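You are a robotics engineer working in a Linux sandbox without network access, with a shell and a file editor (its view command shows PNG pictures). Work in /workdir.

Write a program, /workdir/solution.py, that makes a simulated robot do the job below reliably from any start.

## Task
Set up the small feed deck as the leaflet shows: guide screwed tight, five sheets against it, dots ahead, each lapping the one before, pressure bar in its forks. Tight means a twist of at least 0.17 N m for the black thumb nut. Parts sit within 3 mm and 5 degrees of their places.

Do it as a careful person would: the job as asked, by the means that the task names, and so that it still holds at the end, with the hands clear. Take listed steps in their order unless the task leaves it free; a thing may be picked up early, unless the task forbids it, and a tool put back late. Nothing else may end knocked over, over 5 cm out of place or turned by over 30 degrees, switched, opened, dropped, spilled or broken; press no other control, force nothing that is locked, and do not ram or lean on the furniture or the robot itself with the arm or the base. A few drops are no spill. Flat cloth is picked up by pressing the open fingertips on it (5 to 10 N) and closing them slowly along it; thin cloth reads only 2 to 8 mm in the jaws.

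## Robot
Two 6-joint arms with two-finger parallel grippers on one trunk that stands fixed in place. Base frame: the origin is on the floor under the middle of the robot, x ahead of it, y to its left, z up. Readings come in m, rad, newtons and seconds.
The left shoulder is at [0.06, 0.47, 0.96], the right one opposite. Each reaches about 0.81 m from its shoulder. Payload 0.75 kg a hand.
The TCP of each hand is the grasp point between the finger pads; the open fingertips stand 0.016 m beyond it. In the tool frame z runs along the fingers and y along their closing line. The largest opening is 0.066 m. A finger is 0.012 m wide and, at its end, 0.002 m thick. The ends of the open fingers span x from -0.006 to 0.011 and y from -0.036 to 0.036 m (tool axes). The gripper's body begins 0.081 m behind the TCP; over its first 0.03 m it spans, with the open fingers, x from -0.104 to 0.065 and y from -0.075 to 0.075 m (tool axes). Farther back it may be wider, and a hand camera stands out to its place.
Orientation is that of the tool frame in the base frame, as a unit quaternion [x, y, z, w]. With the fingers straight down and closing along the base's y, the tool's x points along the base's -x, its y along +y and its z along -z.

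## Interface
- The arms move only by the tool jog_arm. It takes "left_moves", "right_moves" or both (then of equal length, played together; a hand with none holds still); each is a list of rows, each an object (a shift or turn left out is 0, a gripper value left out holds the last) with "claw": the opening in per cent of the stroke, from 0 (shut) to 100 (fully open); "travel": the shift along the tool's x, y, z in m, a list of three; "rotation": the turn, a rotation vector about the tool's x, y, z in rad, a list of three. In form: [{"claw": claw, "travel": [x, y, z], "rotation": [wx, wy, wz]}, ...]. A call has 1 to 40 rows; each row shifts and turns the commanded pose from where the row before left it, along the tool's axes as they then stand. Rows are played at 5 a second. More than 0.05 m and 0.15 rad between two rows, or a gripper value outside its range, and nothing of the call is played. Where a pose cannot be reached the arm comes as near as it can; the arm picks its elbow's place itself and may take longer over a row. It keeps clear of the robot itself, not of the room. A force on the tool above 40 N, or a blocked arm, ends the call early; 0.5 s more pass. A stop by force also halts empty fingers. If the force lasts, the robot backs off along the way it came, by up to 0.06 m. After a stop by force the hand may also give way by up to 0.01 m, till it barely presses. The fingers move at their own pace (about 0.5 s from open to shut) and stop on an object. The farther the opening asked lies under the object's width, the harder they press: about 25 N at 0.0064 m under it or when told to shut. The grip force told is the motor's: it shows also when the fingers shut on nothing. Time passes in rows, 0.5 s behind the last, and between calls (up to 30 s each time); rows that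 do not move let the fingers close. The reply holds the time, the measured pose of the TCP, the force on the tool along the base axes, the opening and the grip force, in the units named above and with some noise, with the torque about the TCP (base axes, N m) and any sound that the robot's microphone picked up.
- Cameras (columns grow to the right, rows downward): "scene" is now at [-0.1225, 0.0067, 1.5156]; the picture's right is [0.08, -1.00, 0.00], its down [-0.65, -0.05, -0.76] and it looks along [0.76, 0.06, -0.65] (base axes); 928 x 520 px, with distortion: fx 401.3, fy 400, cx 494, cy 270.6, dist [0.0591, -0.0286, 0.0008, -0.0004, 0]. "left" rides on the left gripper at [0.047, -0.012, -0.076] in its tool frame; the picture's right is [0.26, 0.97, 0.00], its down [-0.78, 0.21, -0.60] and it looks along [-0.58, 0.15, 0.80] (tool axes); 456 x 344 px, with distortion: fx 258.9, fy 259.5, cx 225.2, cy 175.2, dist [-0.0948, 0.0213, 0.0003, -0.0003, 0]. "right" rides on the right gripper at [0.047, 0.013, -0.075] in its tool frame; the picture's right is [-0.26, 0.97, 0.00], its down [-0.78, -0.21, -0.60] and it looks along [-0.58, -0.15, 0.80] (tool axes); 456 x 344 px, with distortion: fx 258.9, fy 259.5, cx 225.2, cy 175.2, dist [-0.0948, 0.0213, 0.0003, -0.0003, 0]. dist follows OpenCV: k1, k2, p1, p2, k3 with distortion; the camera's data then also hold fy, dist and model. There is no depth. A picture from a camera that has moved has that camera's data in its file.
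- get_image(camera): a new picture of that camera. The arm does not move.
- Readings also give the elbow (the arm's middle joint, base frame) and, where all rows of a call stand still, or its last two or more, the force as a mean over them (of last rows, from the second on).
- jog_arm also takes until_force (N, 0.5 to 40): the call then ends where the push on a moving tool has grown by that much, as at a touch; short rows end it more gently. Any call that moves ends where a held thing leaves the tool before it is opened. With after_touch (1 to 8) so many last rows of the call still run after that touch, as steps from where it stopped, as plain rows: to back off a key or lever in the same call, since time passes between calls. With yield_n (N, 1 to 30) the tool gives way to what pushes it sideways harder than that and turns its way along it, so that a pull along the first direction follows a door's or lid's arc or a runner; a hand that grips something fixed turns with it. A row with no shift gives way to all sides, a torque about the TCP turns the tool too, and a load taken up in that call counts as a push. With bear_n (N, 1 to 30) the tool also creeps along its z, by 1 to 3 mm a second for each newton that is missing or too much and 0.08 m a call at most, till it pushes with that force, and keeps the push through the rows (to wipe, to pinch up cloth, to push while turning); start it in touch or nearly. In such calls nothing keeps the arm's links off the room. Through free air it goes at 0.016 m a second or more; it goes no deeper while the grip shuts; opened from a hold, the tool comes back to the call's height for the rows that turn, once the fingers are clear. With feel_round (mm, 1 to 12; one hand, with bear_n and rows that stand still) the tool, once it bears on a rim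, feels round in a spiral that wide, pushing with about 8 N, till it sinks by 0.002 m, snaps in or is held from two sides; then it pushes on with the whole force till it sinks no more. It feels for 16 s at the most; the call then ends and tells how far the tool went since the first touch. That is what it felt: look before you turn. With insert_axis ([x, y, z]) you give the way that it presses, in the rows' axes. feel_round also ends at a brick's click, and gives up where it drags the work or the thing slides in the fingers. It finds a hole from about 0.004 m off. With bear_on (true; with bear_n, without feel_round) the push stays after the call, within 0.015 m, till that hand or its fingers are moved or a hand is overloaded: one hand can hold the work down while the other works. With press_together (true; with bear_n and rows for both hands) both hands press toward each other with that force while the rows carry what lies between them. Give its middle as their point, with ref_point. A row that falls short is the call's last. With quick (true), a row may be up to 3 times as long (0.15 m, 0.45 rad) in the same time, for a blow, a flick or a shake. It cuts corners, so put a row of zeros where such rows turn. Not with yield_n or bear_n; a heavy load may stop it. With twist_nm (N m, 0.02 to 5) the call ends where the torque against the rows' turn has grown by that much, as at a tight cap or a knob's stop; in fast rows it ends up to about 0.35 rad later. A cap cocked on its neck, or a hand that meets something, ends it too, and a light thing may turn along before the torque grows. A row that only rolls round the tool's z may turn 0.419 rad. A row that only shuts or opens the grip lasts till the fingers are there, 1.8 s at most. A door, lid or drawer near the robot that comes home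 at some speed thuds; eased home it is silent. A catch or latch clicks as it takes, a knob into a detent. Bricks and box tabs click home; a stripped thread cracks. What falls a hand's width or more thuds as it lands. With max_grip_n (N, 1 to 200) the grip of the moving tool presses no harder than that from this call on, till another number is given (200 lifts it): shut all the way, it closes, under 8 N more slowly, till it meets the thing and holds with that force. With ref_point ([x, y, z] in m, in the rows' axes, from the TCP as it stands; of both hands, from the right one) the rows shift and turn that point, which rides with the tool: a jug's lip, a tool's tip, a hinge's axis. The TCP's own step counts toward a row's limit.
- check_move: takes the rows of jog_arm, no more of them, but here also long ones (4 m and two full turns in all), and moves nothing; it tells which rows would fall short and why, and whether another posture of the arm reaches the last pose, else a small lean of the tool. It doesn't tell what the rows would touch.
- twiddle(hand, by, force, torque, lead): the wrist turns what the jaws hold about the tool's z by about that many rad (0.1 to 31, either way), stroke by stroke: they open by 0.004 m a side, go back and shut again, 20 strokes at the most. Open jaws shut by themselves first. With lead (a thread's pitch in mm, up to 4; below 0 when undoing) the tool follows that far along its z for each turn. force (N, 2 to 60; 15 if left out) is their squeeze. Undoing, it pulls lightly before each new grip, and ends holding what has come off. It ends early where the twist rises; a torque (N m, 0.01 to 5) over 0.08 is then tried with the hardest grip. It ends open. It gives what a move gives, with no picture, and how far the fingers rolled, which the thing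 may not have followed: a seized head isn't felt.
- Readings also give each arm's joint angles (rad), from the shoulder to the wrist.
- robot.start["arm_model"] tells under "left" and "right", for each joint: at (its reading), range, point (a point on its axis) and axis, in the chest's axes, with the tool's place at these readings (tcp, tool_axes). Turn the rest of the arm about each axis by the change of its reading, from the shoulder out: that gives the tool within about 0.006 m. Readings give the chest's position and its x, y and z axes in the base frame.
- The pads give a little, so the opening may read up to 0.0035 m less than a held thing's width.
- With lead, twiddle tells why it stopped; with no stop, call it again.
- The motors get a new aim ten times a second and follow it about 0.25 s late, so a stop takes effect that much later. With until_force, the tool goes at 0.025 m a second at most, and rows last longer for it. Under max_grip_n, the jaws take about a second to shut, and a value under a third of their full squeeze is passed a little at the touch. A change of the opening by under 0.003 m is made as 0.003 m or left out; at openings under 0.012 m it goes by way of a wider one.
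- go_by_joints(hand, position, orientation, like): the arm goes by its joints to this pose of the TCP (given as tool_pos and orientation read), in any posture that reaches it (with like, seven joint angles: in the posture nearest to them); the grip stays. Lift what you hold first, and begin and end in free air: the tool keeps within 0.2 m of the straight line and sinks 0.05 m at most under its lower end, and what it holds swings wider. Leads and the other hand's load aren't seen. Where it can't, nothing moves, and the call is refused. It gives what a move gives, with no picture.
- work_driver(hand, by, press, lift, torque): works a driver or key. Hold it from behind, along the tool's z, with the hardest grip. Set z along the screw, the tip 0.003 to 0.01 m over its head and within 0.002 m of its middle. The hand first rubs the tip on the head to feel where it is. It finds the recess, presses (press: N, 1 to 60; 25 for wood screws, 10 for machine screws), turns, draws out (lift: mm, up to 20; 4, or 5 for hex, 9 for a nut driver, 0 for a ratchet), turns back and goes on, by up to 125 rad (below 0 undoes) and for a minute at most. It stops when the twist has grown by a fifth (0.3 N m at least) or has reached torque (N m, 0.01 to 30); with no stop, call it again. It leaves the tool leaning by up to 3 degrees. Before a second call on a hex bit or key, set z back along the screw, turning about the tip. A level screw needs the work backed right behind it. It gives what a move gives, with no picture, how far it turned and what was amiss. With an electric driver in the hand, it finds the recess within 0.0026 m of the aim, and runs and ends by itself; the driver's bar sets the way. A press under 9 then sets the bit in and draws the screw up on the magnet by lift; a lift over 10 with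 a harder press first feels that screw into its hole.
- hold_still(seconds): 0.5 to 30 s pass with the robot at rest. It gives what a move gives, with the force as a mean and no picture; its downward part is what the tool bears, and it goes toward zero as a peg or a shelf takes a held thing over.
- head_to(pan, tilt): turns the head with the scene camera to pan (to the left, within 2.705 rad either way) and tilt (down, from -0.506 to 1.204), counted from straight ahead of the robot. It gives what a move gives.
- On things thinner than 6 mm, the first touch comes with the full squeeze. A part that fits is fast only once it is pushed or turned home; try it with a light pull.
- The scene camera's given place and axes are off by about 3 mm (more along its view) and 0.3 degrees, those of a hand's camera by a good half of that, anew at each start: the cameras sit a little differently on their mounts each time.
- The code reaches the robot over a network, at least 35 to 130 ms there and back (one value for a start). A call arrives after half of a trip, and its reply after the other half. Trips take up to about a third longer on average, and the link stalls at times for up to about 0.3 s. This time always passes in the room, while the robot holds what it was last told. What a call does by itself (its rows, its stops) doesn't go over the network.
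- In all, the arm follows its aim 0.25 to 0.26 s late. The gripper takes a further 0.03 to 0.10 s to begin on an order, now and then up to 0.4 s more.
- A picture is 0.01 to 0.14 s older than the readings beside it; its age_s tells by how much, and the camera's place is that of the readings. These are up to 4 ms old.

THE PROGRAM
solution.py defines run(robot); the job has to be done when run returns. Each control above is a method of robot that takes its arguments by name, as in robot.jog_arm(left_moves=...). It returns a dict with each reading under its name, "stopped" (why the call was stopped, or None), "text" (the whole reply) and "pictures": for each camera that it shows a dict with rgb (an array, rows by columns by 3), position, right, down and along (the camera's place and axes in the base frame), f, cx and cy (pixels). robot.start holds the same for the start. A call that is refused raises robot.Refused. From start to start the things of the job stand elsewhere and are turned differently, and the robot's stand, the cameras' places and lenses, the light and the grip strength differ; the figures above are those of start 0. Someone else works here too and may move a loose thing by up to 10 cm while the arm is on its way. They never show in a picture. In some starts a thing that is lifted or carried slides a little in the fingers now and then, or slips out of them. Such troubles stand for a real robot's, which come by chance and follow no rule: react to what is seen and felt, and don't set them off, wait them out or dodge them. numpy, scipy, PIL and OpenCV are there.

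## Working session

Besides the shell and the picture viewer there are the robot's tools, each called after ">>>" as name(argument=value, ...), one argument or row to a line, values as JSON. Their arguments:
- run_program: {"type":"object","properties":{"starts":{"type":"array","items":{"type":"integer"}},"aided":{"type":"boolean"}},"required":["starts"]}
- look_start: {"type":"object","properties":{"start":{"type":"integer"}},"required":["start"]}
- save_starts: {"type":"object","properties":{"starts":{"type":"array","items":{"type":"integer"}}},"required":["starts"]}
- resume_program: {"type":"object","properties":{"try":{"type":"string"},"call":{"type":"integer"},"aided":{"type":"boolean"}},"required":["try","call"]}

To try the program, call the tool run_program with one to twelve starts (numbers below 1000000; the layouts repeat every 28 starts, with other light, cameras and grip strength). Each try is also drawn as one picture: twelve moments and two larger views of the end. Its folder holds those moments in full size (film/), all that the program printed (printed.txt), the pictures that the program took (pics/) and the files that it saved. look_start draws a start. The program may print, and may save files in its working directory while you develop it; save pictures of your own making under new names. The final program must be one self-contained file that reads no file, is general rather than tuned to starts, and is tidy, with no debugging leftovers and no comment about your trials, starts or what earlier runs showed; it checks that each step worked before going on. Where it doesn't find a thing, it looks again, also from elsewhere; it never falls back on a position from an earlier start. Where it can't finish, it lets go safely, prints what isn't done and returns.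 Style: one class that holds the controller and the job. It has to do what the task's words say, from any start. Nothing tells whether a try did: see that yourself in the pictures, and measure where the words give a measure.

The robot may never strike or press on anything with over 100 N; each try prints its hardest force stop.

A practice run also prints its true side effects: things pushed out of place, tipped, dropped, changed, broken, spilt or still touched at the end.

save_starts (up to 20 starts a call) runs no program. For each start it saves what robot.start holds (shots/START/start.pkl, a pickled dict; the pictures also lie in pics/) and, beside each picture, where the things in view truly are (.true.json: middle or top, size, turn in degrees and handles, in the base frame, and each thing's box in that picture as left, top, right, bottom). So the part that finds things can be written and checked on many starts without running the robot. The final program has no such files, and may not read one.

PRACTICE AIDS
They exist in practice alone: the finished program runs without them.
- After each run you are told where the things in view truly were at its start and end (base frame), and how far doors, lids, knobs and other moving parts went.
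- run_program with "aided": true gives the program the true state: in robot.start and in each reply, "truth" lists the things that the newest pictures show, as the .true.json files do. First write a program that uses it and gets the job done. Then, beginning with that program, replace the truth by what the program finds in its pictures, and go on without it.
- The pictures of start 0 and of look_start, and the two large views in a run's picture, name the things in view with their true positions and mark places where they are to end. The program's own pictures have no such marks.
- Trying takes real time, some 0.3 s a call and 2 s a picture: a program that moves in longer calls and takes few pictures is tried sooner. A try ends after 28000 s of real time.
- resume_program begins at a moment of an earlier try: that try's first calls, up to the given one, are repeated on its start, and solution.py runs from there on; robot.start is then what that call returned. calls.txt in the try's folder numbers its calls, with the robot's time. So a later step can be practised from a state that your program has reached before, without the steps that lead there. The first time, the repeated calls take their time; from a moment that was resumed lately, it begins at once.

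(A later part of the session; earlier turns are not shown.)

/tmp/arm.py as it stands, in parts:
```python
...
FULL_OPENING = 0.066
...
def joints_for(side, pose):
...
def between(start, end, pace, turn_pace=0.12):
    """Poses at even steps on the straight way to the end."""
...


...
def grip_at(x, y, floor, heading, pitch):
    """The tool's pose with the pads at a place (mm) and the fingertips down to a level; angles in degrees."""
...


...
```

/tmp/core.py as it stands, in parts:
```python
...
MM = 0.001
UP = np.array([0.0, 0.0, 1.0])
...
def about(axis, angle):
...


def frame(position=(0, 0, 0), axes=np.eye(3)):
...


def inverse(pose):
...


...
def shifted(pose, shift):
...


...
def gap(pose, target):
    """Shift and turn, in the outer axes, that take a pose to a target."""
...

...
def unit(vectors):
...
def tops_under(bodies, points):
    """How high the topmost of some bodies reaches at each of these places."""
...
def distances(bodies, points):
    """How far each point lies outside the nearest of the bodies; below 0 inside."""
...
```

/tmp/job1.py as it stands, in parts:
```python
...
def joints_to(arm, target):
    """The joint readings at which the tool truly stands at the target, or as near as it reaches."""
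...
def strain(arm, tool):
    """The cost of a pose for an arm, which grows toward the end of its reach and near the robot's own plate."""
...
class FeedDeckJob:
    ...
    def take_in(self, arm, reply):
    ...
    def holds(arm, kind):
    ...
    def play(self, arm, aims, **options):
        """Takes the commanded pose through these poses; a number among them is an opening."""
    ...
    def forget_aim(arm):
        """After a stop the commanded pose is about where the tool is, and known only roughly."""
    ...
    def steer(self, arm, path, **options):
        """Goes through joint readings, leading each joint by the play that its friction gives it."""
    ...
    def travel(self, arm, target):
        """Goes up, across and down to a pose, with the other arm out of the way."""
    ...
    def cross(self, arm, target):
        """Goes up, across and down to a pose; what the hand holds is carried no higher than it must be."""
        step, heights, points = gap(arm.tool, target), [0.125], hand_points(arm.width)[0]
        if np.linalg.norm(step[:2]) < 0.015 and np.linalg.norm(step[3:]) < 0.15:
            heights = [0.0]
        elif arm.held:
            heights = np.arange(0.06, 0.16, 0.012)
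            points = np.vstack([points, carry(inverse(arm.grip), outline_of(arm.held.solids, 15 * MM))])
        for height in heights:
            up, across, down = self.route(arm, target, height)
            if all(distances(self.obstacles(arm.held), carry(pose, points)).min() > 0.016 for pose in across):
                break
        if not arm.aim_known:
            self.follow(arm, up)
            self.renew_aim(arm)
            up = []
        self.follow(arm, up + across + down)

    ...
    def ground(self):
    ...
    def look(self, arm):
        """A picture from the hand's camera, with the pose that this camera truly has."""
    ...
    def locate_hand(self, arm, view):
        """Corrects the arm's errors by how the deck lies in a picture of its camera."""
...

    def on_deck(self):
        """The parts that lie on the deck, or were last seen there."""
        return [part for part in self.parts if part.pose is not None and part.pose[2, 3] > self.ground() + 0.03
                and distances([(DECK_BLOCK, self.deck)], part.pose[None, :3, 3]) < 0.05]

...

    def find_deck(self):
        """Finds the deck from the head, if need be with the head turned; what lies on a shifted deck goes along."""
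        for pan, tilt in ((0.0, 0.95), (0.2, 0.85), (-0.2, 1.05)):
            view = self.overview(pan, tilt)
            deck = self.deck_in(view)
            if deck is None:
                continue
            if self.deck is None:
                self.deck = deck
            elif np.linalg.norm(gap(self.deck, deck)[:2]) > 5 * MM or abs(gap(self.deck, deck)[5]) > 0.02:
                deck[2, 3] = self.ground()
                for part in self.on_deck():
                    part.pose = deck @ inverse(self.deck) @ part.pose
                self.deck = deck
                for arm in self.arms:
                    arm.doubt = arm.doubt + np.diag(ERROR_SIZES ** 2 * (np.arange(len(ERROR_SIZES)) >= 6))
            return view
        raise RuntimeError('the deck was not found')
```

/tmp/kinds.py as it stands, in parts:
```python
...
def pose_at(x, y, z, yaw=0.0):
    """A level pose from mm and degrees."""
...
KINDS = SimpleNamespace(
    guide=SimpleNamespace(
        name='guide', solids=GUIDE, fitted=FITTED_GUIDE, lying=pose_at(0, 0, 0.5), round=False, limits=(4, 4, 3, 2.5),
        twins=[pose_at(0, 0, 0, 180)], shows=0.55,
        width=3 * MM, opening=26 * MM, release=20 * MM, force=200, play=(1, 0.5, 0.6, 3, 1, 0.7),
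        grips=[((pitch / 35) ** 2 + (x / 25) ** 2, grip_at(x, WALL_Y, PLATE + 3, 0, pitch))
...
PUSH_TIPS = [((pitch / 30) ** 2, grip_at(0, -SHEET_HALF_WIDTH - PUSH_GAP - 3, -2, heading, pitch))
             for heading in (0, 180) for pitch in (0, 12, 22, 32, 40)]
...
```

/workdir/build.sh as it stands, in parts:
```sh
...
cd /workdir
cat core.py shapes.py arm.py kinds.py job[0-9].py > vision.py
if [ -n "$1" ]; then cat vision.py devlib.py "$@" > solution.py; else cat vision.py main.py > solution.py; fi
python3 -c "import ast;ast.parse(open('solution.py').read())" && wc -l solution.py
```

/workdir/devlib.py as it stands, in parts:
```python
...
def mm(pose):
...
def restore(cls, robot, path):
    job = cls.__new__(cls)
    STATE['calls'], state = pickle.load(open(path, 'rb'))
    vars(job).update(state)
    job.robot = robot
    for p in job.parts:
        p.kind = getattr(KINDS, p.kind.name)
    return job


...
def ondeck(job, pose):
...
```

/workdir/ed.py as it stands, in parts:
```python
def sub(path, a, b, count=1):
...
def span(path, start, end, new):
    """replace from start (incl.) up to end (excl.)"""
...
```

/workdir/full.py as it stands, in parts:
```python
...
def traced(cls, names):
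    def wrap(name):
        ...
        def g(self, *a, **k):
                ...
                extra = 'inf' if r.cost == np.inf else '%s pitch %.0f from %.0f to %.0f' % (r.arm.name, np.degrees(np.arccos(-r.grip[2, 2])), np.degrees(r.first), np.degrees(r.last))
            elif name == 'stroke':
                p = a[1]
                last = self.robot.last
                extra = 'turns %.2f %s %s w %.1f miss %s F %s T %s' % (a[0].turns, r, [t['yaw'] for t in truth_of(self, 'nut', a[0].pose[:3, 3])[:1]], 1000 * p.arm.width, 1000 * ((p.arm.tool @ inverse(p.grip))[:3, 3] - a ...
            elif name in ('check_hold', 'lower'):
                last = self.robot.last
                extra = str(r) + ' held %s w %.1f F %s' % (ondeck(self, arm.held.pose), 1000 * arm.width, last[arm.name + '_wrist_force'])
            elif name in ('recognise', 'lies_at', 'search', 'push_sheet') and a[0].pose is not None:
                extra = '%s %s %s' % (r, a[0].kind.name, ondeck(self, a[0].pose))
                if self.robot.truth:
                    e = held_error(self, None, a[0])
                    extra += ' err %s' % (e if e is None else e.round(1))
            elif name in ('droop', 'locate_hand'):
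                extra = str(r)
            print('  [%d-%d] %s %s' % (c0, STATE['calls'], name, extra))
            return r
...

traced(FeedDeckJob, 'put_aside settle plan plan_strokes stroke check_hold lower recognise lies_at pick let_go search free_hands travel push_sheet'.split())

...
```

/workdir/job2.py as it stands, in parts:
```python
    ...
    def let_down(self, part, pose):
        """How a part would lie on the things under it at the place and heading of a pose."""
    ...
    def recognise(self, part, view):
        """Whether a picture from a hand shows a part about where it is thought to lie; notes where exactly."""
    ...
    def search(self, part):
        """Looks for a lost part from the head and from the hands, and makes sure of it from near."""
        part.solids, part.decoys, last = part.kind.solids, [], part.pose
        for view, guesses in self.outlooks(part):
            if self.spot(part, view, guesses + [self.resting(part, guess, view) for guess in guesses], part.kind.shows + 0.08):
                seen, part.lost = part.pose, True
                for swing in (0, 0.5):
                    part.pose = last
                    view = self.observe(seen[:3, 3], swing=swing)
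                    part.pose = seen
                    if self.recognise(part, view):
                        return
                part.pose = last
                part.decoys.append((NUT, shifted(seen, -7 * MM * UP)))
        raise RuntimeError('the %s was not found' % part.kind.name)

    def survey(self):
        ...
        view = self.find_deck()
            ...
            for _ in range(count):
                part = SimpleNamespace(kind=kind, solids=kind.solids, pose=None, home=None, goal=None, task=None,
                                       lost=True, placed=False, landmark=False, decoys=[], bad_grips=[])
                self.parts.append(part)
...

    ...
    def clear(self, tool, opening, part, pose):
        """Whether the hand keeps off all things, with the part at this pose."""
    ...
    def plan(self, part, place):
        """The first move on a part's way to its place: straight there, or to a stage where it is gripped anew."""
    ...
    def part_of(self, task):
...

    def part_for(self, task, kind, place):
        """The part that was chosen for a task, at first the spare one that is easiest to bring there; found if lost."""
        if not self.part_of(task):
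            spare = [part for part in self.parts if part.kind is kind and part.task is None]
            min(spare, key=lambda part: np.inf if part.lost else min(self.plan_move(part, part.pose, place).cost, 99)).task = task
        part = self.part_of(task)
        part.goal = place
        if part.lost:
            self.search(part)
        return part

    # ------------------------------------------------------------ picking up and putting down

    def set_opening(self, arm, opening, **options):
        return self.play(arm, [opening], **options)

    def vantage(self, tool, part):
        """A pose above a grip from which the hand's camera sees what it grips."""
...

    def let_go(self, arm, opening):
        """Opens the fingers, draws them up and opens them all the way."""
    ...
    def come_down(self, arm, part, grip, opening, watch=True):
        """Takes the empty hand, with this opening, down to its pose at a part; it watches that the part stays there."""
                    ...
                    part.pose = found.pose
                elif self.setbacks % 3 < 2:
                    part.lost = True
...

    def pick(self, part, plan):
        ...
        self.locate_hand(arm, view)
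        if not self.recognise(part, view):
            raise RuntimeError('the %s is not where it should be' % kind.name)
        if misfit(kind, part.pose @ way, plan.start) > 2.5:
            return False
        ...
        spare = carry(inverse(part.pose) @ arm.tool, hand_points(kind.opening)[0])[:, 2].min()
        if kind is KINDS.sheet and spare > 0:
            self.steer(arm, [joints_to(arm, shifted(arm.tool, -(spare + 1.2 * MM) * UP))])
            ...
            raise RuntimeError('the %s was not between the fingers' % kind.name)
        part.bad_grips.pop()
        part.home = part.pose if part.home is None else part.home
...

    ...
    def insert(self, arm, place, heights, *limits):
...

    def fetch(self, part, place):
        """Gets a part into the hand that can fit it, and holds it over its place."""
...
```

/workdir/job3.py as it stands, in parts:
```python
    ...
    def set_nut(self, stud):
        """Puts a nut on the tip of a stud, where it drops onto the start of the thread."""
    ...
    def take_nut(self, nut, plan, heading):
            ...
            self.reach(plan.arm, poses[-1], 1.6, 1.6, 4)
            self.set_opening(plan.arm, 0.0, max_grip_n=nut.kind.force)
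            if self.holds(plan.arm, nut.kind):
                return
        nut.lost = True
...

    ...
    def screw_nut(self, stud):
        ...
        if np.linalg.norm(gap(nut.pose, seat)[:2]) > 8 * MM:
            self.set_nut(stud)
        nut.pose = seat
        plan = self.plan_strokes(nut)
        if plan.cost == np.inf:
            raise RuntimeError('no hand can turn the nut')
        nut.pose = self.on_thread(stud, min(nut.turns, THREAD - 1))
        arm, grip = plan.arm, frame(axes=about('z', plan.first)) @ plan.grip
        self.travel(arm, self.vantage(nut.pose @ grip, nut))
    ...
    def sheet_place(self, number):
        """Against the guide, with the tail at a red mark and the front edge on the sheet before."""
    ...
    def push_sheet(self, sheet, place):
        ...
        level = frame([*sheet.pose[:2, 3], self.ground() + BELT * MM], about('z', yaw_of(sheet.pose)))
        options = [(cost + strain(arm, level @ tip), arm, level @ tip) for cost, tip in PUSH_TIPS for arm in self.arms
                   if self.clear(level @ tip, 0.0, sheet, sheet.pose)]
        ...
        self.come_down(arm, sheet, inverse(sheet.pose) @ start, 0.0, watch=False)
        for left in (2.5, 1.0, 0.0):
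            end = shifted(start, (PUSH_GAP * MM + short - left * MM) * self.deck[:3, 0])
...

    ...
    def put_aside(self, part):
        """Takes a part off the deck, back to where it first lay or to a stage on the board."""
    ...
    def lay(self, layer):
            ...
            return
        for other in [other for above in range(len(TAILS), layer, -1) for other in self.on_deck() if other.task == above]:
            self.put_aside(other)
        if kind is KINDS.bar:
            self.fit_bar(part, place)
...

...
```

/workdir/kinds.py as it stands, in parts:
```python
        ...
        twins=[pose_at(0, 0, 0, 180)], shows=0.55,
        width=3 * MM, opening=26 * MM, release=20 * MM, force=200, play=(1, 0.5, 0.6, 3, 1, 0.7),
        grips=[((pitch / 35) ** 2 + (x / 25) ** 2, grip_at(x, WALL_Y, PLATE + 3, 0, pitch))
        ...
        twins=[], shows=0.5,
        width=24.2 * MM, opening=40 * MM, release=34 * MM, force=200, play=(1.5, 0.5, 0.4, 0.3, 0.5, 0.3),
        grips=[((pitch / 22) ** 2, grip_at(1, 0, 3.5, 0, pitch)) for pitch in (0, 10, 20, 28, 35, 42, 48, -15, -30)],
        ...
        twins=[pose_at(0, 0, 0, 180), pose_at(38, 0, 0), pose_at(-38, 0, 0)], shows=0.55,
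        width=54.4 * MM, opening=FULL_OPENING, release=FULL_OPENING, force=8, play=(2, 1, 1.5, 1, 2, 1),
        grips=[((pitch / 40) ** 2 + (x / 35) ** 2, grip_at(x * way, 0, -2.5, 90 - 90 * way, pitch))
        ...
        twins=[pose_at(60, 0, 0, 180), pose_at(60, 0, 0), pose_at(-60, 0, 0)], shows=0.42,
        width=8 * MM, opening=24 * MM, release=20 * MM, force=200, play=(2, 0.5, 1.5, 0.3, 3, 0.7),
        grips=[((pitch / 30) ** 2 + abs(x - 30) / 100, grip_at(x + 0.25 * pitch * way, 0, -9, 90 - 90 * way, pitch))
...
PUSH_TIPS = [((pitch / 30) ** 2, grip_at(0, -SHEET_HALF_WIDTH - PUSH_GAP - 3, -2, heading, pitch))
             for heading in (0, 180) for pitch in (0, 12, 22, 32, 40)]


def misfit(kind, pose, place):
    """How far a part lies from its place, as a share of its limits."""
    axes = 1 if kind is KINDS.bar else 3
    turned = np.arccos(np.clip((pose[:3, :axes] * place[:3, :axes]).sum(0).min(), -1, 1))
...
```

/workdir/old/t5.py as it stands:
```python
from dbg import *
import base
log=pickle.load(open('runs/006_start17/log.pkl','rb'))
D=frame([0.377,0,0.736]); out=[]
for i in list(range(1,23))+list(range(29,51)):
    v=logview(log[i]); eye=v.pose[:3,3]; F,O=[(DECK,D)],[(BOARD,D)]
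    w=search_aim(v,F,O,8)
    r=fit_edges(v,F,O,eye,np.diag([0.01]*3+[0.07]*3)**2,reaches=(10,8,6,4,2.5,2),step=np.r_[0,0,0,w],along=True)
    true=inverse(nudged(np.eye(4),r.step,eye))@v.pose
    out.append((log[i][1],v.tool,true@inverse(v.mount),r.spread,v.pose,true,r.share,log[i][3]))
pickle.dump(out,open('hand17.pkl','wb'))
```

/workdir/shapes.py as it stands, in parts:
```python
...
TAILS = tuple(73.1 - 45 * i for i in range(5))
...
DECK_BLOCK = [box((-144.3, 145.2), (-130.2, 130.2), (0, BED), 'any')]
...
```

```bash
cd /workdir && for r in 053_start113 055_start113; do echo == $r; cat runs/$r/printed.txt | cut -c1-200 | head; grep "held\|stopped" runs/$r/trace.txt | cut -c1-110 | head -24; done; grep -n "checkpoint" runs/050_start113/trace.txt; cat t5.py; ls runs/055_start113
```

```text
== 053_start113
Setback: the sheet slipped out of the fingers.
leg 0 390 [  0.4  -0.6  -1.2   9.    8.2 -88.  -88.1] w 53.3 grip [  10.7    0.3   18.4 -176.4   -0.3   34.5]
leg 1 391 [  0.4  -0.5  -1.4   5.    4.7 -85.  -84.6] w 53.3 grip [  10.7    0.3   18.4 -176.4   -0.3   34.5]
leg 2 392 [  0.4  -1.2  -1.    8.    8.  -89.  -88.7] w 53.3 grip [  10.7    0.3   18.4 -176.4   -0.3   34.5]
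leg 3 393 [ -0.1  -0.6  -1.4   5.    4.6 -85.  -84.9] w 53.3 grip [  10.7    0.3   18.4 -176.4   -0.3   34.5]
leg 4 394 [  0.   -0.3  -1.2   8.    8.  -88.  -88.3] w 53.3 grip [  10.7    0.3   18.4 -176.4   -0.3   34.5]
leg 5 395 [  0.3  -0.9  -1.4   5.    4.6 -85.  -84.8] w 53.3 grip [  10.7    0.3   18.4 -176.4   -0.3   34.5]
leg 6 396 [ -0.1  -0.9  -1.2   8.    7.7 -89.  -89.1] w 53.3 grip [  10.7    0.3   18.4 -176.4   -0.3   34.5]
leg 0 430 [ -2.8   0.3  -0.1   8.    8.1 -89.  -88.4] w 53.6 grip [ -0.1  -2.   17.9   0.6 157.8   0.1]
leg 1 431 [ 0.4 -2.1  0.2  0.   0.1  0.   0.3] w 53.6 grip [ -0.1  -2.   17.9   0.6 157.8   0.1]
         held 364 sheet err [-0.7  3.3 -0.3  0.   0.3  3.   2.6] w 53.6 z 34
   [365] jog_arm stopped: stopped in row 20 (left hand): the held thing left the tool; the commanded pose is n
         held 365 sheet err [  0.4  14.2 -18.6   5.    7.6 -85.  -88.8] w 24.5 z 69
         held 389 sheet err [  0.2  -0.4  -1.    5.    4.7 -85.  -84.8] w 53.3 z 70
         held 390 sheet err [  0.4  -0.6  -1.2   9.    8.2 -88.  -88.1] w 53.3 z 79
         held 391 sheet err [  0.4  -0.5  -1.4   5.    4.7 -85.  -84.6] w 53.3 z 74
         held 392 sheet err [  0.4  -1.2  -1.    8.    8.  -89.  -88.7] w 53.3 z 77
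         held 393 sheet err [ -0.1  -0.6  -1.4   5.    4.6 -85.  -84.9] w 53.3 z 68
         held 394 sheet err [  0.   -0.3  -1.2   8.    8.  -88.  -88.3] w 53.3 z 76
         held 395 sheet err [  0.3  -0.9  -1.4   5.    4.6 -85.  -84.8] w 53.3 z 69
         held 396 sheet err [ -0.1  -0.9  -1.2   8.    7.7 -89.  -89.1] w 53.3 z 75
  [396-397] check_hold None held [  9.6  -31.01  74.46   6.1   -6.11 -90.4 ] w 53.3 F [10.2, 7.8, -2.3]
         held 398 sheet err [ -0.5  -1.1   0.    9.    8.8 -88.  -88.2] w 53.3 z 67
         held 399 sheet err [ -0.4  -0.8  -0.6   9.    8.9 -89.  -88.5] w 53.3 z 62
         held 400 sheet err [  0.2  -1.   -0.9   9.    8.5 -89.  -88.6] w 53.3 z 60
         held 401 sheet err [  0.1  -0.5  -1.4   9.    8.8 -89.  -88.7] w 53.3 z 55
         held 402 sheet err [ -0.2  -0.8  -0.1   8.    8.3 -89.  -88.7] w 53.3 z 52
  [397-402] lower True held [  8.58 -31.47  51.84   6.73  -6.35 -90.01] w 53.3 F [-7.6, -6.6, 0.6]
  [402-403] check_hold None held [  8.36 -31.94  51.63   6.95  -6.59 -89.92] w 53.3 F [-7.6, -6.6, 0.6]
         held 404 sheet err [  0.2  -0.4  -0.1   9.    8.9 -89.  -88.8] w 53.3 z 50
         held 405 sheet err [ -0.4  -0.5  -0.3   8.    8.4 -89.  -89. ] w 53.3 z 49
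  [403-405] lower True held [  9.75 -30.74  49.01   7.01  -6.24 -90.37] w 53.3 F [-1.9, -0.7, 2.3]
         held 406 sheet err [  0.1  -1.1  -0.2   8.    8.5 -89.  -88.8] w 53.3 z 47
         held 407 sheet err [ -0.6  -0.8  -1.    8.    8.6 -89.  -88.6] w 53.3 z 47
== 055_start113
legs 133/0 137/-0 134/-0 136/-0 135/0 137/-0 134/0
legs 133/0 137/0 134/-0 139/0 133/0 138/-0
Setback: the sheet slipped out of the fingers.
legs 136/0 137/0 134/-0 137/0 136/0 137/0 137/0
legs 132/-1 139/-0 134/0 137/0 135/0 142/0 133/-0
done [10] 
calls 486 pictures 28 cpu 37 t 1040
         held 364 sheet err [-0.1  0.9 -0.3  0.   0.4  2.   2.7] w 53.6 z 34
         held 365 sheet err [ -0.3   0.2  -0.3   8.    7.9 -89.  -89. ] w 53.6 z 133
         held 366 sheet err [ 0.   1.  -0.2  0.   0.3  2.   2.9] w 53.6 z 137
         held 367 sheet err [ -0.8  -0.2  -0.1   8.    8.1 -89.  -88.6] w 53.6 z 134
         held 368 sheet err [ 0.2  0.3 -0.4  0.   0.1  3.   3.2] w 53.6 z 136
         held 369 sheet err [ -0.5  -0.   -0.7   8.    7.9 -90.  -89. ] w 53.6 z 135
         held 370 sheet err [ 0.2  1.2 -0.3  0.   0.1  2.   2.8] w 53.6 z 137
         held 371 sheet err [ -0.6   0.6  -0.3   8.    7.9 -89.  -88.4] w 53.6 z 134
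         held 372 sheet err [ -0.1   0.3  -0.9   8.    8.5 -89.  -88.4] w 53.6 z 79
  [372-373] check_hold None held [ 10.67 -28.79  78.64   6.68  -6.26 -90.06] w 53.6 F [1.3, -1.7, 1.5]
         held 374 sheet err [ -0.5   0.2   0.4   9.    8.6 -88.  -88.3] w 53.6 z 66
         held 375 sheet err [ -0.3   0.2  -0.    9.    8.6 -89.  -88.6] w 53.6 z 66
         held 376 sheet err [ -0.7   0.5  -0.4   9.    8.4 -88.  -88.1] w 53.6 z 59
         held 377 sheet err [ -0.5  -0.1  -0.3   9.    8.5 -88.  -88.1] w 53.6 z 52
         held 378 sheet err [ -0.3   0.3   0.1   9.    8.4 -89.  -88.9] w 53.6 z 54
  [373-378] lower True held [  8.59 -32.54  53.63   6.38  -6.87 -90.21] w 53.6 F [-8.7, 7.6, 1.7]
  [378-379] check_hold None held [  8.7  -32.52  54.21   6.24  -6.94 -90.22] w 53.6 F [-8.7, 7.6, 1.7]
         held 380 sheet err [ -0.2   0.   -0.5   9.    8.8 -89.  -88.6] w 53.6 z 49
  [379-380] lower True held [ 10.57 -31.3   49.25   6.57  -7.29 -89.89] w 53.6 F [2.1, -0.4, 2.4]
         held 381 sheet err [ -0.7  -0.6  -0.4   9.    8.2 -88.  -88.6] w 53.6 z 45
         held 382 sheet err [ -0.7  -0.5   0.5   9.    8.2 -89.  -88.6] w 53.6 z 45
         held 383 sheet err [ -0.8  -0.5   0.2   9.    8.2 -89.  -88.6] w 53.6 z 46
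         held 396 sheet err [-0.  -0.2 -0.1  0.   0.2  0.  -0.3] w 53.6 z 35
         held 397 sheet err [ -1.1  -0.5  -0.1   8.    7.7 -89.  -88.3] w 53.6 z 133
103:== checkpoint 1 at call 33, t 83
187:== checkpoint 2 at call 77, t 153
285:== checkpoint 3 at call 130, t 230
407:== checkpoint 4 at call 214, t 445
464:== checkpoint 5 at call 244, t 493
542:== checkpoint 6 at call 293, t 706
616:== checkpoint 7 at call 329, t 752
680:== checkpoint 8 at call 355, t 788
852:== checkpoint 9 at call 408, t 898
918:== checkpoint 10 at call 436, t 938
983:== checkpoint 11 at call 463, t 972
1057:== checkpoint 12 at call 496, t 1023
1124:== checkpoint 13 at call 508, t 1042
from al import *
for d,call,task in (('runs/050_start113',356,2),('runs/050_start123',390,2),('runs/047_start109',None,0)):
    if call is None:
        call=pickle.load(open(d+'/ck_6.pkl','rb'))[0]
    job=job_at(d,call); place=job.sheet_place(task)
    part=job.part_for(task,KINDS.sheet,place); plan=job.plan(part,place); arm=plan.arm
    arm.held=part; arm.grip=plan.grip; arm.width=0.0535; arm.tool=shifted(part.pose@plan.grip,0.025*UP); arm.aim_known=True
    got=[]; job.follow=lambda arm,poses: got.extend(poses)
    job.cross(arm,shifted(plan.end@plan.grip,0.032*UP))
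    out=outline_of(part.solids,5*MM); print(d,len(got))
    for i,p in enumerate(got):
        s=p@inverse(plan.grip); o=inverse(job.deck)@s
        if i>8: print(i+1,(o[:3,3]*1000).round(0),'yaw %.0f tilt %.0f'%(np.degrees(yaw_of(o)),np.degrees(np.arccos(o[2,2]))),'clear %.0f hand %.0f'%(1000*distances(job.obstacles(part),carry(s,out)).min(),1000*distances(job.obstacles(part),carry(p,hand_points(0.0535)[0])).min()),(joints_to(arm,p)).round(2))
calls.txt
ck_10.pkl
ck_11.pkl
ck_9.pkl
film
film.png
log.pkl
pics
printed.txt
solution.py
trace.txt
```

```bash
cd /workdir
ls runs/058_start117/film runs/056_start117/film; tail -3 runs/058_start117/calls.txt; tail -3 runs/056_start117/calls.txt; grep -n "search\|recognise\|plan" runs/056_start117/trace.txt | tail -12 | cut -c1-200;  grep -n "search\|recognise\|plan" runs/058_start117/trace.txt | tail -6 | cut -c1-200; cat lg.py al.py
```

```text
runs/056_start117/film:
00_751s.png
01_839s.png
02_896s.png
03_1018s.png
04_1073s.png
05_1199s.png
06_1271s.png
07_1285s.png
08_1360s.png
09_1439s.png
10_1521s.png
11_1544s.png

runs/058_start117/film:
00_751s.png
01_794s.png
02_836s.png
03_846s.png
04_851s.png
05_897s.png
06_897s.png
07_946s.png
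08_997s.png
09_1012s.png
10_1017s.png
11_1034s.png
406 1026.4 s jog_arm
407 1026.4 s get_image
408 1034.2 s jog_arm
465 1536.1 s jog_arm
466 1536.1 s get_image
467 1544.5 s jog_arm
619:  [441-441] recognise True sheet [-30.05 144.79   1.71  -7.65  -2.12  -0.91] err [-4.   7.4 16.  43.   7.9  0.  -0. ]
620:  [435-441] search None sheet [-30.05 144.79   1.71  -7.65  -2.12  -0.91] err [-4.   7.4 16.  43.   7.9  0.  -0. ]
623:  [441-441] plan inf
697:  [450-450] recognise True sheet [-33.58 145.77   5.86  -2.88  -0.69  -0.6 ] err [-0.5  6.6 11.8 43.   3.   0.   0.2]
698:  [444-450] search None sheet [-33.58 145.77   5.86  -2.88  -0.69  -0.6 ] err [-0.5  6.6 11.8 43.   3.   0.   0.2]
701:  [450-450] plan inf
777:  [459-459] recognise True sheet [-30.37 144.89   2.08  -7.63  -2.41  -0.86] err [-3.7  7.3 15.6 43.   8.   0.   0. ]
778:  [453-459] search None sheet [-30.37 144.89   2.08  -7.63  -2.41  -0.86] err [-3.7  7.3 15.6 43.   8.   0.   0. ]
781:  [459-459] plan inf
812:  [466-466] recognise True sheet [-28.31 144.72   0.7   -9.98  -2.24  -1.06] err [-5.8  7.4 17.  43.  10.2  0.  -0.1]
813:  [462-466] search None sheet [-28.31 144.72   0.7   -9.98  -2.24  -1.06] err [-5.8  7.4 17.  43.  10.2  0.  -0.1]
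816:  [466-466] plan inf
83:  [357-361] search None sheet [-66.65 194.18   8.87  -0.18  -0.24   2.29] err [ 0.1  0.7 -0.2  0.   0.3  3.   3. ]
86:  [361-361] plan left cost 1.5 staged False grip [-13.6    0.    15.84   0.   148.     0.  ] end [  9.9  -29.8   47.03   6.53  -6.53 -89.83]
96:  [363-363] recognise True sheet [-67.56 194.8    9.34   0.04  -0.1    2.07] err [ 1.1  0.1 -0.6  0.   0.1  3.   2.8]
169:  [407-407] recognise True sheet [-31.13 160.49   6.17  11.86  -0.58   0.  ] err [-0.8  1.2  0.6 14.  11.9  0.   0.7]
170:  [403-407] search None sheet [-31.13 160.49   6.17  11.86  -0.58   0.  ] err [-0.8  1.2  0.6 14.  11.9  0.   0.7]
173:  [407-407] plan inf
"""python3 lg.py RUN "[idx]" scale cols [nofit]: mosaic of logged pictures with fits"""
import pickle,sys,cv2,numpy as np,glob
from show import mosaic
def load(run):
    d=glob.glob('runs/%s*'%run)[0]
    return pickle.load(open(d+'/log.pkl','rb'))
def render(e,sc,fits=True,txt=''):
    im=cv2.resize(np.ascontiguousarray(e['picture']['rgb'][:,:,::-1]),None,fx=sc,fy=sc,interpolation=cv2.INTER_CUBIC)
    if fits:
        for f in e['fits']:
            for u,g in zip(f['px'],f['good']):
                cv2.circle(im,tuple(int(a*16) for a in (u+0.5)*sc-0.5),12,(0,255,0) if g else (0,0,255),-1,cv2.LINE_AA,4)
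    if e['cam']!='scene': im=np.ascontiguousarray(im[::-1,::-1])
    cv2.putText(im,txt,(5,18),0,0.6,(0,255,255),2)
    return im
if __name__=='__main__':
    log=load(sys.argv[1])
    if len(sys.argv)==2: print([(i,l['call'],l['cam'][0],''.join(f['name'][0] for f in l['fits'])) for i,l in enumerate(log)]); sys.exit()
    idx=eval(sys.argv[2]); sc=float(sys.argv[3]); cols=int(sys.argv[4])
    mosaic([render(log[i],sc if log[i]['cam']!='scene' or len(idx)==1 else sc/2,len(sys.argv)<6,'%d c%d %s'%(i%len(log),log[i]['call'],log[i]['cam'])) for i in idx],cols)
import sys,glob,pickle
from dbg import *
def job_at(d,call):
    cks=sorted([pickle.load(open(f,'rb')) for f in glob.glob(d+'/ck_*.pkl')],key=lambda c:c[0])
    c=[c for c in cks if c[0]<=call]
    job=FeedDeckJob.__new__(FeedDeckJob); vars(job).update(c[-1][1])
    for p in job.parts:
        fitted=p.kind.name=='guide' and p.solids[1].stuff=='any'
        p.kind=getattr(KINDS,p.kind.name); p.solids=p.kind.fitted if fitted else p.kind.solids
    return job
def view_of(e,name):
    f=[f for f in e['fits'] if f['name']==name][-1]
    v=make_view(e['picture'],f['pose']); v.hidden=f['hidden']
    return v,nudged(f['fitted'][0],f['step'],f['pivot'])
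if __name__=='__main__':
    d='runs/047_start106'; L=pickle.load(open(d+'/log.pkl','rb'))
    for i,e in enumerate(L):
        if e['call'] in (384,386,416,418,426,428,497,499,422,424,456,495,491) and any(f['name']=='SHEET' for f in e['fits']):
            job=job_at(d,e['call']); v,pose=view_of(e,'SHEET')
            part=min([p for p in job.parts if p.kind.name=='sheet'],key=lambda p:np.linalg.norm(p.pose[:3,3]-pose[:3,3]))
            if 380<e['call']<419 or e['call'] in (426,428): part=min([p for p in job.parts if p.kind.name=='sheet'],key=lambda p:np.linalg.norm(carry(inverse(job.deck),p.pose[:3,3])[:2]-[-.064,.274]))
            shown=job.shown_edges(part,v); out=[]
            for dx in (0,38,-38):
                f=job.fit_part(part,v,pose@pose_at(dx,0,0),spread_of(4,2,2 if is_level(pose) else 5,3),(7,5,3,2,2),shown)
                out.append('%d: %.2f %4.0f'%(dx,f.share,f.score))
            print(i,e['call'],e['cam'],carry(inverse(job.deck),pose[:3,3])*1000,*out,sep=' | ')
```

```bash
cd /workdir && python3 lg.py 056 | tail -c 400; python3 lg.py 056 "[-2,-1]" 1.6 2 nofit && cp v/a.png v/b.png; python3 lg.py 058 "[-2,-1]" 1.6 2 nofit
```

```text
441, 'l', 'DSSSSS'), (29, 444, 's', 'DDDD'), (30, 446, 's', 'SSSSSSSSSSSSSSSSSSSSSSSSSSSSSS'), (31, 448, 'l', 'DSSSSSSSSSSSSSSSSSSSSSSSSS'), (32, 450, 'l', 'DSSSSS'), (33, 453, 's', 'DDDD'), (34, 455, 's', 'SSSSSSSSSSSSSSSSSSSSSSSSSSSSSS'), (35, 457, 'l', 'DSSSSSSSSSSSSSSSSSSSSSSSSSSS'), (36, 459, 'l', 'DSSSSS'), (37, 462, 's', 'DDDD'), (38, 464, 's', 'SSSSSSSSSSSSSSS'), (39, 466, 'l', 'DSSSSS')]
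```

View /workdir/v/b.png

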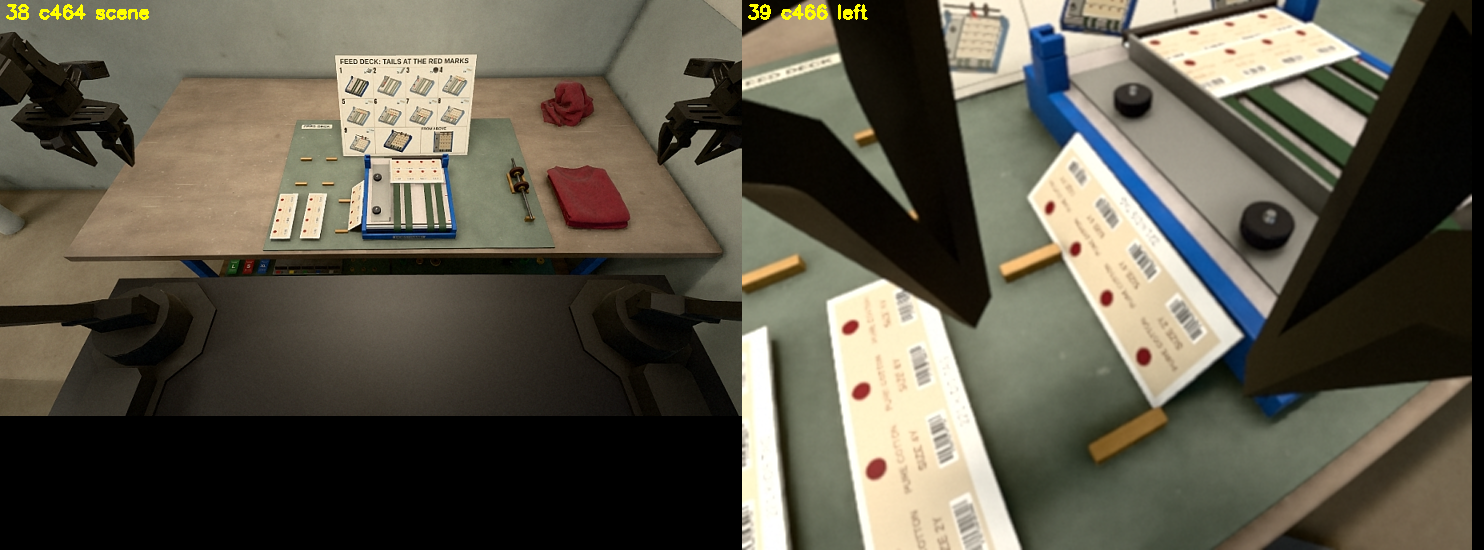

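View /workdir/v/a.png

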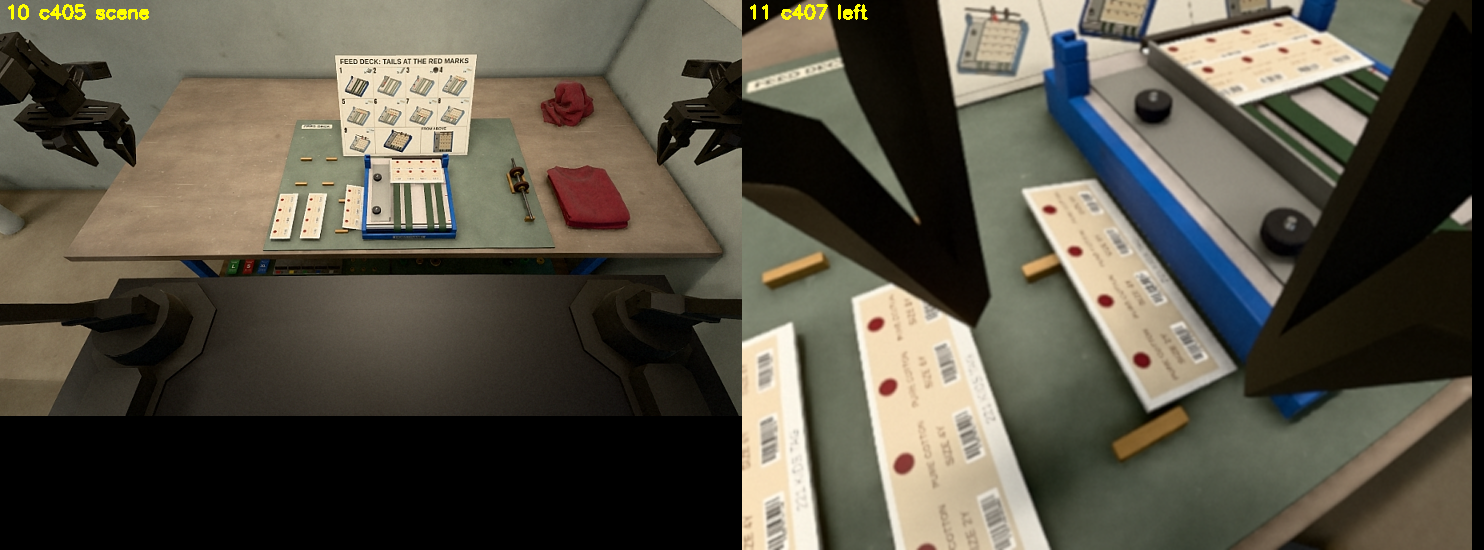

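```bash
cd /workdir && mkdir -p old/v6 && cp core.py shapes.py arm.py kinds.py job?.py main.py old/v6/ && cat > /tmp/p7.py <<'EOF'
import sys; sys.path.insert(0,'/workdir')
from ed import *
# carry margin
sub('job1.py', ".min() > 0.016 for pose in across", ".min() > 0.032 for pose in across")
sub('job1.py', "heights = np.arange(0.06, 0.16, 0.012)", "heights = np.arange(0.06, 0.17, 0.012)")
span('job1.py', "    def on_deck(self):", "    def find_deck(self):", '''    def on_deck(self, part):
        """Whether a part lies on the deck, or was last seen there."""
        return (part.pose is not None and part.pose[2, 3] > self.ground() + 0.03
                and distances([(DECK_BLOCK, self.deck)], part.pose[None, :3, 3])[0] < 0.05)

    def parts_on_deck(self, deck):
        return [(part.solids, deck @ inverse(self.deck) @ part.pose) for part in filter(self.on_deck, self.parts) if not part.lost]

''')
sub('job1.py', "for part in self.on_deck():", "for part in list(filter(self.on_deck, self.parts)):")
span('job3.py', "        for other in [other for above in range(len(TAILS), layer, -1)", "        if kind is KINDS.bar:", '''        for other in map(self.part_of, range(len(TAILS), layer, -1)):
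            if other and self.on_deck(other):
                self.put_aside(other)
''')
# elusive parts
sub('job2.py', '''                    if self.recognise(part, view):
                        return
''', '''                    if self.recognise(part, view):
                        part.elusive = last is not None and np.linalg.norm(gap(last, part.pose)[:3]) < 5 * MM
                        return
''')
sub('job2.py', '''        """Looks for a lost part from the head and from the hands, and makes sure of it from near."""
''', '''        """Looks for a lost part from the head and from the hands, and makes sure of it from near.

        One that turns out not to have moved is elusive: the hand over it cannot be relied on to see it.
        """
''')
sub('job2.py', '''goal=None, task=None,
                                       lost=True, placed=False, landmark=False, decoys=[], bad_grips=[])''', '''goal=None, task=None, turns=0.0,
                                       lost=True, elusive=False, placed=False, landmark=False, decoys=[], bad_grips=[])''')
sub('job2.py', "elif self.setbacks % 3 < 2:", "elif not part.elusive:")
sub('job2.py', '''        if not self.recognise(part, view):
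            raise RuntimeError('the %s is not where it should be' % kind.name)
''', '''        part.lost = not (self.recognise(part, view) or part.elusive)
        if part.lost:
            raise RuntimeError('the %s is not where it should be' % kind.name)
''')
# closing
sub('job2.py', '''    def vantage(self, tool, part):''', '''    def grasp(self, arm, kind, press=0.0):
        """Shuts the fingers on a part, pressed down by so much; else the command is eased first, so that the hand stays."""
        if press > 0:
            self.steer(arm, [joints_to(arm, shifted(arm.tool, -press * UP))])
            self.set_opening(arm, kind.shut, max_grip_n=kind.force)
        else:
            self.steer(arm, [joints_for(arm.side, arm.read), kind.shut], max_grip_n=kind.force)
        return self.holds(arm, kind)

    def vantage(self, tool, part):''')
span('job2.py', "        if kind is KINDS.sheet and spare > 0:", "        part.bad_grips.pop()", '''        part.elusive = False
        if not self.grasp(arm, kind, spare + 1.2 * MM if kind is KINDS.sheet and spare > 0 else 0.0):
            part.lost = True
            raise RuntimeError('the %s was not between the fingers' % kind.name)
''')
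sub('job3.py', '''            self.set_opening(plan.arm, 0.0, max_grip_n=nut.kind.force)
            if self.holds(plan.arm, nut.kind):
''', '''            if self.grasp(plan.arm, nut.kind):
''')
sub('kinds.py', "release=20 * MM, force=200, play=(1, 0.5", "shut=0.0, release=20 * MM, force=200, play=(1, 0.5")
sub('kinds.py', "release=34 * MM, force=200", "shut=0.0, release=34 * MM, force=200")
sub('kinds.py', "release=FULL_OPENING, force=8", "shut=47 * MM, release=FULL_OPENING, force=8")
sub('kinds.py', "release=20 * MM, force=200, play=(2, 0.5", "shut=0.0, release=20 * MM, force=200, play=(2, 0.5")
# choosing
span('job2.py', "    def part_for(self, task, kind, place):", "    # ------------------------------------------------------------ picking up", '''    def part_for(self, task, kind, place):
        """The part for a task, found if lost. Till one is on the deck, it is the spare one that is easiest to bring there."""
        part = self.part_of(task)
        if part and part.lost:
            self.search(part)
        if not (part and self.on_deck(part)):
            spare = [part for part in self.parts if part.kind is kind and part.task in (None, task)]
            chosen = min(spare, key=lambda part: 1e6 if part.lost else self.plan(part, place).cost) if spare[1:] else spare[0]
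            for part in spare:
                part.task = task if part is chosen else None
        part = self.part_of(task)
        part.goal = place
        if part.lost:
            self.search(part)
        return part

''')
sub('job3.py', '''            self.set_nut(stud)
        nut.pose = seat
''', '''            self.set_nut(stud)
            nut = self.part_of(stud)
        nut.pose = seat
''')
# dragging
sub('job2.py', '''    def fetch(self, part, place):''', '''    def set_tips(self, part, poses):
        """Takes the shut fingertips to the best of some poses at a part, each with its cost; gives the arm, or None."""
        options = [(cost + strain(arm, pose), arm, pose) for cost, pose in poses for arm in self.arms
                   if self.clear(pose, 0.0, part, part.pose)]
        cost, arm, pose = min(options, key=lambda option: option[0], default=(np.inf, None, None))
        if cost == np.inf:
            return None, None
        self.travel(arm, self.vantage(pose, part))
        self.locate_hand(arm, self.look(arm))
        self.come_down(arm, part, inverse(part.pose) @ pose, 0.0, watch=False)
        return arm, pose

    def slides(self, part):
        """Poses to which a part can be slid without climbing onto anything, the nearer ones first."""
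        poses = {heading: self.let_down(part, part.pose) for heading in np.radians(range(0, 360, 45))}
        for count in range(1, 15):
            moved = {heading: self.let_down(part, shifted(pose, about('z', heading) @ [5 * MM, 0, 0])) for heading, pose in poses.items()}
            poses = {heading: pose for heading, pose in moved.items() if pose[2, 3] < poses[heading][2, 3] + 2.5 * MM}
            yield from poses.values() if count % 4 == 2 else ()

    def drag_clear(self, part, place):
        """Drags a part that no hand can grip, under the shut fingertips, to where one can."""
        start = part.pose = self.let_down(part, part.pose)
        for part.pose in self.slides(part):
            if self.plan(part, place).cost < np.inf:
                break
        else:
            part.pose = start
        end, part.pose = part.pose, start
        top = frame([*start[:2, 3], tops_under([(part.solids, start)], start[None, :3, 3])[0]])
        arm = end is not start and self.set_tips(part, [(cost, top @ tip) for cost, tip in DRAG_TIPS])[0]
        if arm:
            way = gap(start, end)[:3] * [1, 1, 0]
            self.play(arm, [arm.aim] * 8 + between(arm.aim, shifted(arm.aim, way + 0.01 * unit(way)), 0.003), bear_n=4)
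            self.forget_aim(arm)
            self.let_go(arm, 0.0)
            part.pose = end

    def fetch(self, part, place):''')
sub('job2.py', '''            if plan.cost == np.inf:
                part.lost = True
''', '''            if plan.cost == np.inf:
                self.drag_clear(part, place)
                part.lost = True
''')
span('job3.py', "        options = [(cost + strain(arm, level @ tip)", "        for left in (2.5, 1.0, 0.0):", '''        arm, start = self.set_tips(sheet, [(cost, level @ tip) for cost, tip in PUSH_TIPS])
        if not arm:
            return False
''')
sub('kinds.py', '''for heading in (0, 180) for pitch in (0, 12, 22, 32, 40)]

''', '''for heading in (0, 180) for pitch in (0, 12, 22, 32, 40)]

# Where they stand over the top of a part before they drag it.
DRAG_TIPS = [((pitch / 30) ** 2, grip_at(0, 0, 5, heading, pitch)) for heading in (0, 45, -45, 90, -90) for pitch in (0, 15, 30, 42, -15)]

''')
sub('full.py', "'put_aside settle", "'drag_clear put_aside settle")
sub('full.py', "'search', 'push_sheet')", "'search', 'push_sheet', 'drag_clear')")
sub('devlib.py', "        p.kind = getattr(KINDS, p.kind.name)\n", "        p.kind = getattr(KINDS, p.kind.name)\n        vars(p).setdefault('elusive', False), vars(p).setdefault('turns', 0.0)\n")
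EOF
python3 /tmp/p7.py && cat > e27.py <<'EOF'

_restore = restore


def restore(cls, robot, path):
    job = _restore(cls, robot, path)
    for arm in job.arms:
        job.take_in(arm, robot.start)
        job.forget_aim(arm)
    sheet = min([p for p in job.parts if p.kind.name == 'sheet'], key=lambda p: np.linalg.norm(ondeck(job, p.pose)[:2] - [-66, 190]))
    sheet.task, sheet.home = 2, sheet.pose
    sheet.pose, sheet.lost = job.deck @ pose_at(-31, 155, 20), True
    sheet.goal = job.sheet_place(2)
    for p in job.parts:
        if p.kind.name == 'sheet' and p.task is None:
            p.task = 'keep'
    return job


RESUME = ('/workdir/runs/050_start117/ck_8.pkl', 8)
UPTO = 9
ATTEMPTS = 5
verdict = lambda job: None
EOF
./build.sh full.py e27.py
```

```text
2141 solution.py
```

>>> resume_program(
  try="runs/058_start117",
  call=408,
  aided=true,
)

```text
start 117: the program ran to its end; ended at 1208 s after 80 calls; force stops 0; side effects: none; picture: runs/059_start117/film.png
truly, at the start (base frame, m): small feed deck middle [0.477, -0.043, 0.774], turned -90.0 degrees; aluminium guide middle [0.473, -0.238, 0.746], turned -90.0 degrees; small tag sheet middle [0.411, 0.147, 0.746], turned 2.0 degrees; small tag sheet middle [0.411, 0.231, 0.746], turned -1.0 degrees; small tag sheet middle [0.41, 0.315, 0.746], turned 1.0 degrees; small tag sheet middle [0.591, 0.206, 0.746], turned -2.0 degrees; small tag sheet middle [0.59, 0.29, 0.746], turned 1.0 degrees; pressure bar middle [0.504, -0.392, 0.758], turned 0.0 degrees; black thumb nut middle [0.559, -0.307, 0.743], turned -106.0 degrees; black thumb nut middle [0.342, -0.327, 0.743], turned -124.0 degrees; feed deck board middle [0.582, -0.042, 0.742], turned -90.0 degrees;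 feed deck leaflet middle [0.758, -0.041, 0.869], turned -90.0 degrees
truly, at the end (base frame, m): small feed deck middle [0.477, -0.043, 0.774], turned -90.0 degrees; aluminium guide middle [0.478, 0.036, 0.782], turned -89.0 degrees; small tag sheet middle [0.486, -0.072, 0.78], turned -90.0 degrees; small tag sheet middle [0.41, 0.231, 0.746], turned -1.0 degrees; small tag sheet middle [0.41, 0.315, 0.746], turned 1.0 degrees; small tag sheet middle [0.576, -0.071, 0.778], turned -90.0 degrees; small tag sheet middle [0.532, -0.073, 0.78], turned -89.0 degrees; pressure bar middle [0.504, -0.392, 0.758], turned 0.0 degrees; black thumb nut middle [0.523, 0.047, 0.782], turned -64.0 degrees; black thumb nut middle [0.398, 0.047, 0.782], turned -85.0 degrees; folded red t-shirt middle [0.481, -0.575, 0.761], turned -89.0 degrees; folded red t-shirt middle [0.48, -0.583, 0.74], turned -91.0 degrees
Setback: the sheet slipped out of the fingers.
done [8] 
calls 409 pictures 21 cpu 85 t 1208
```

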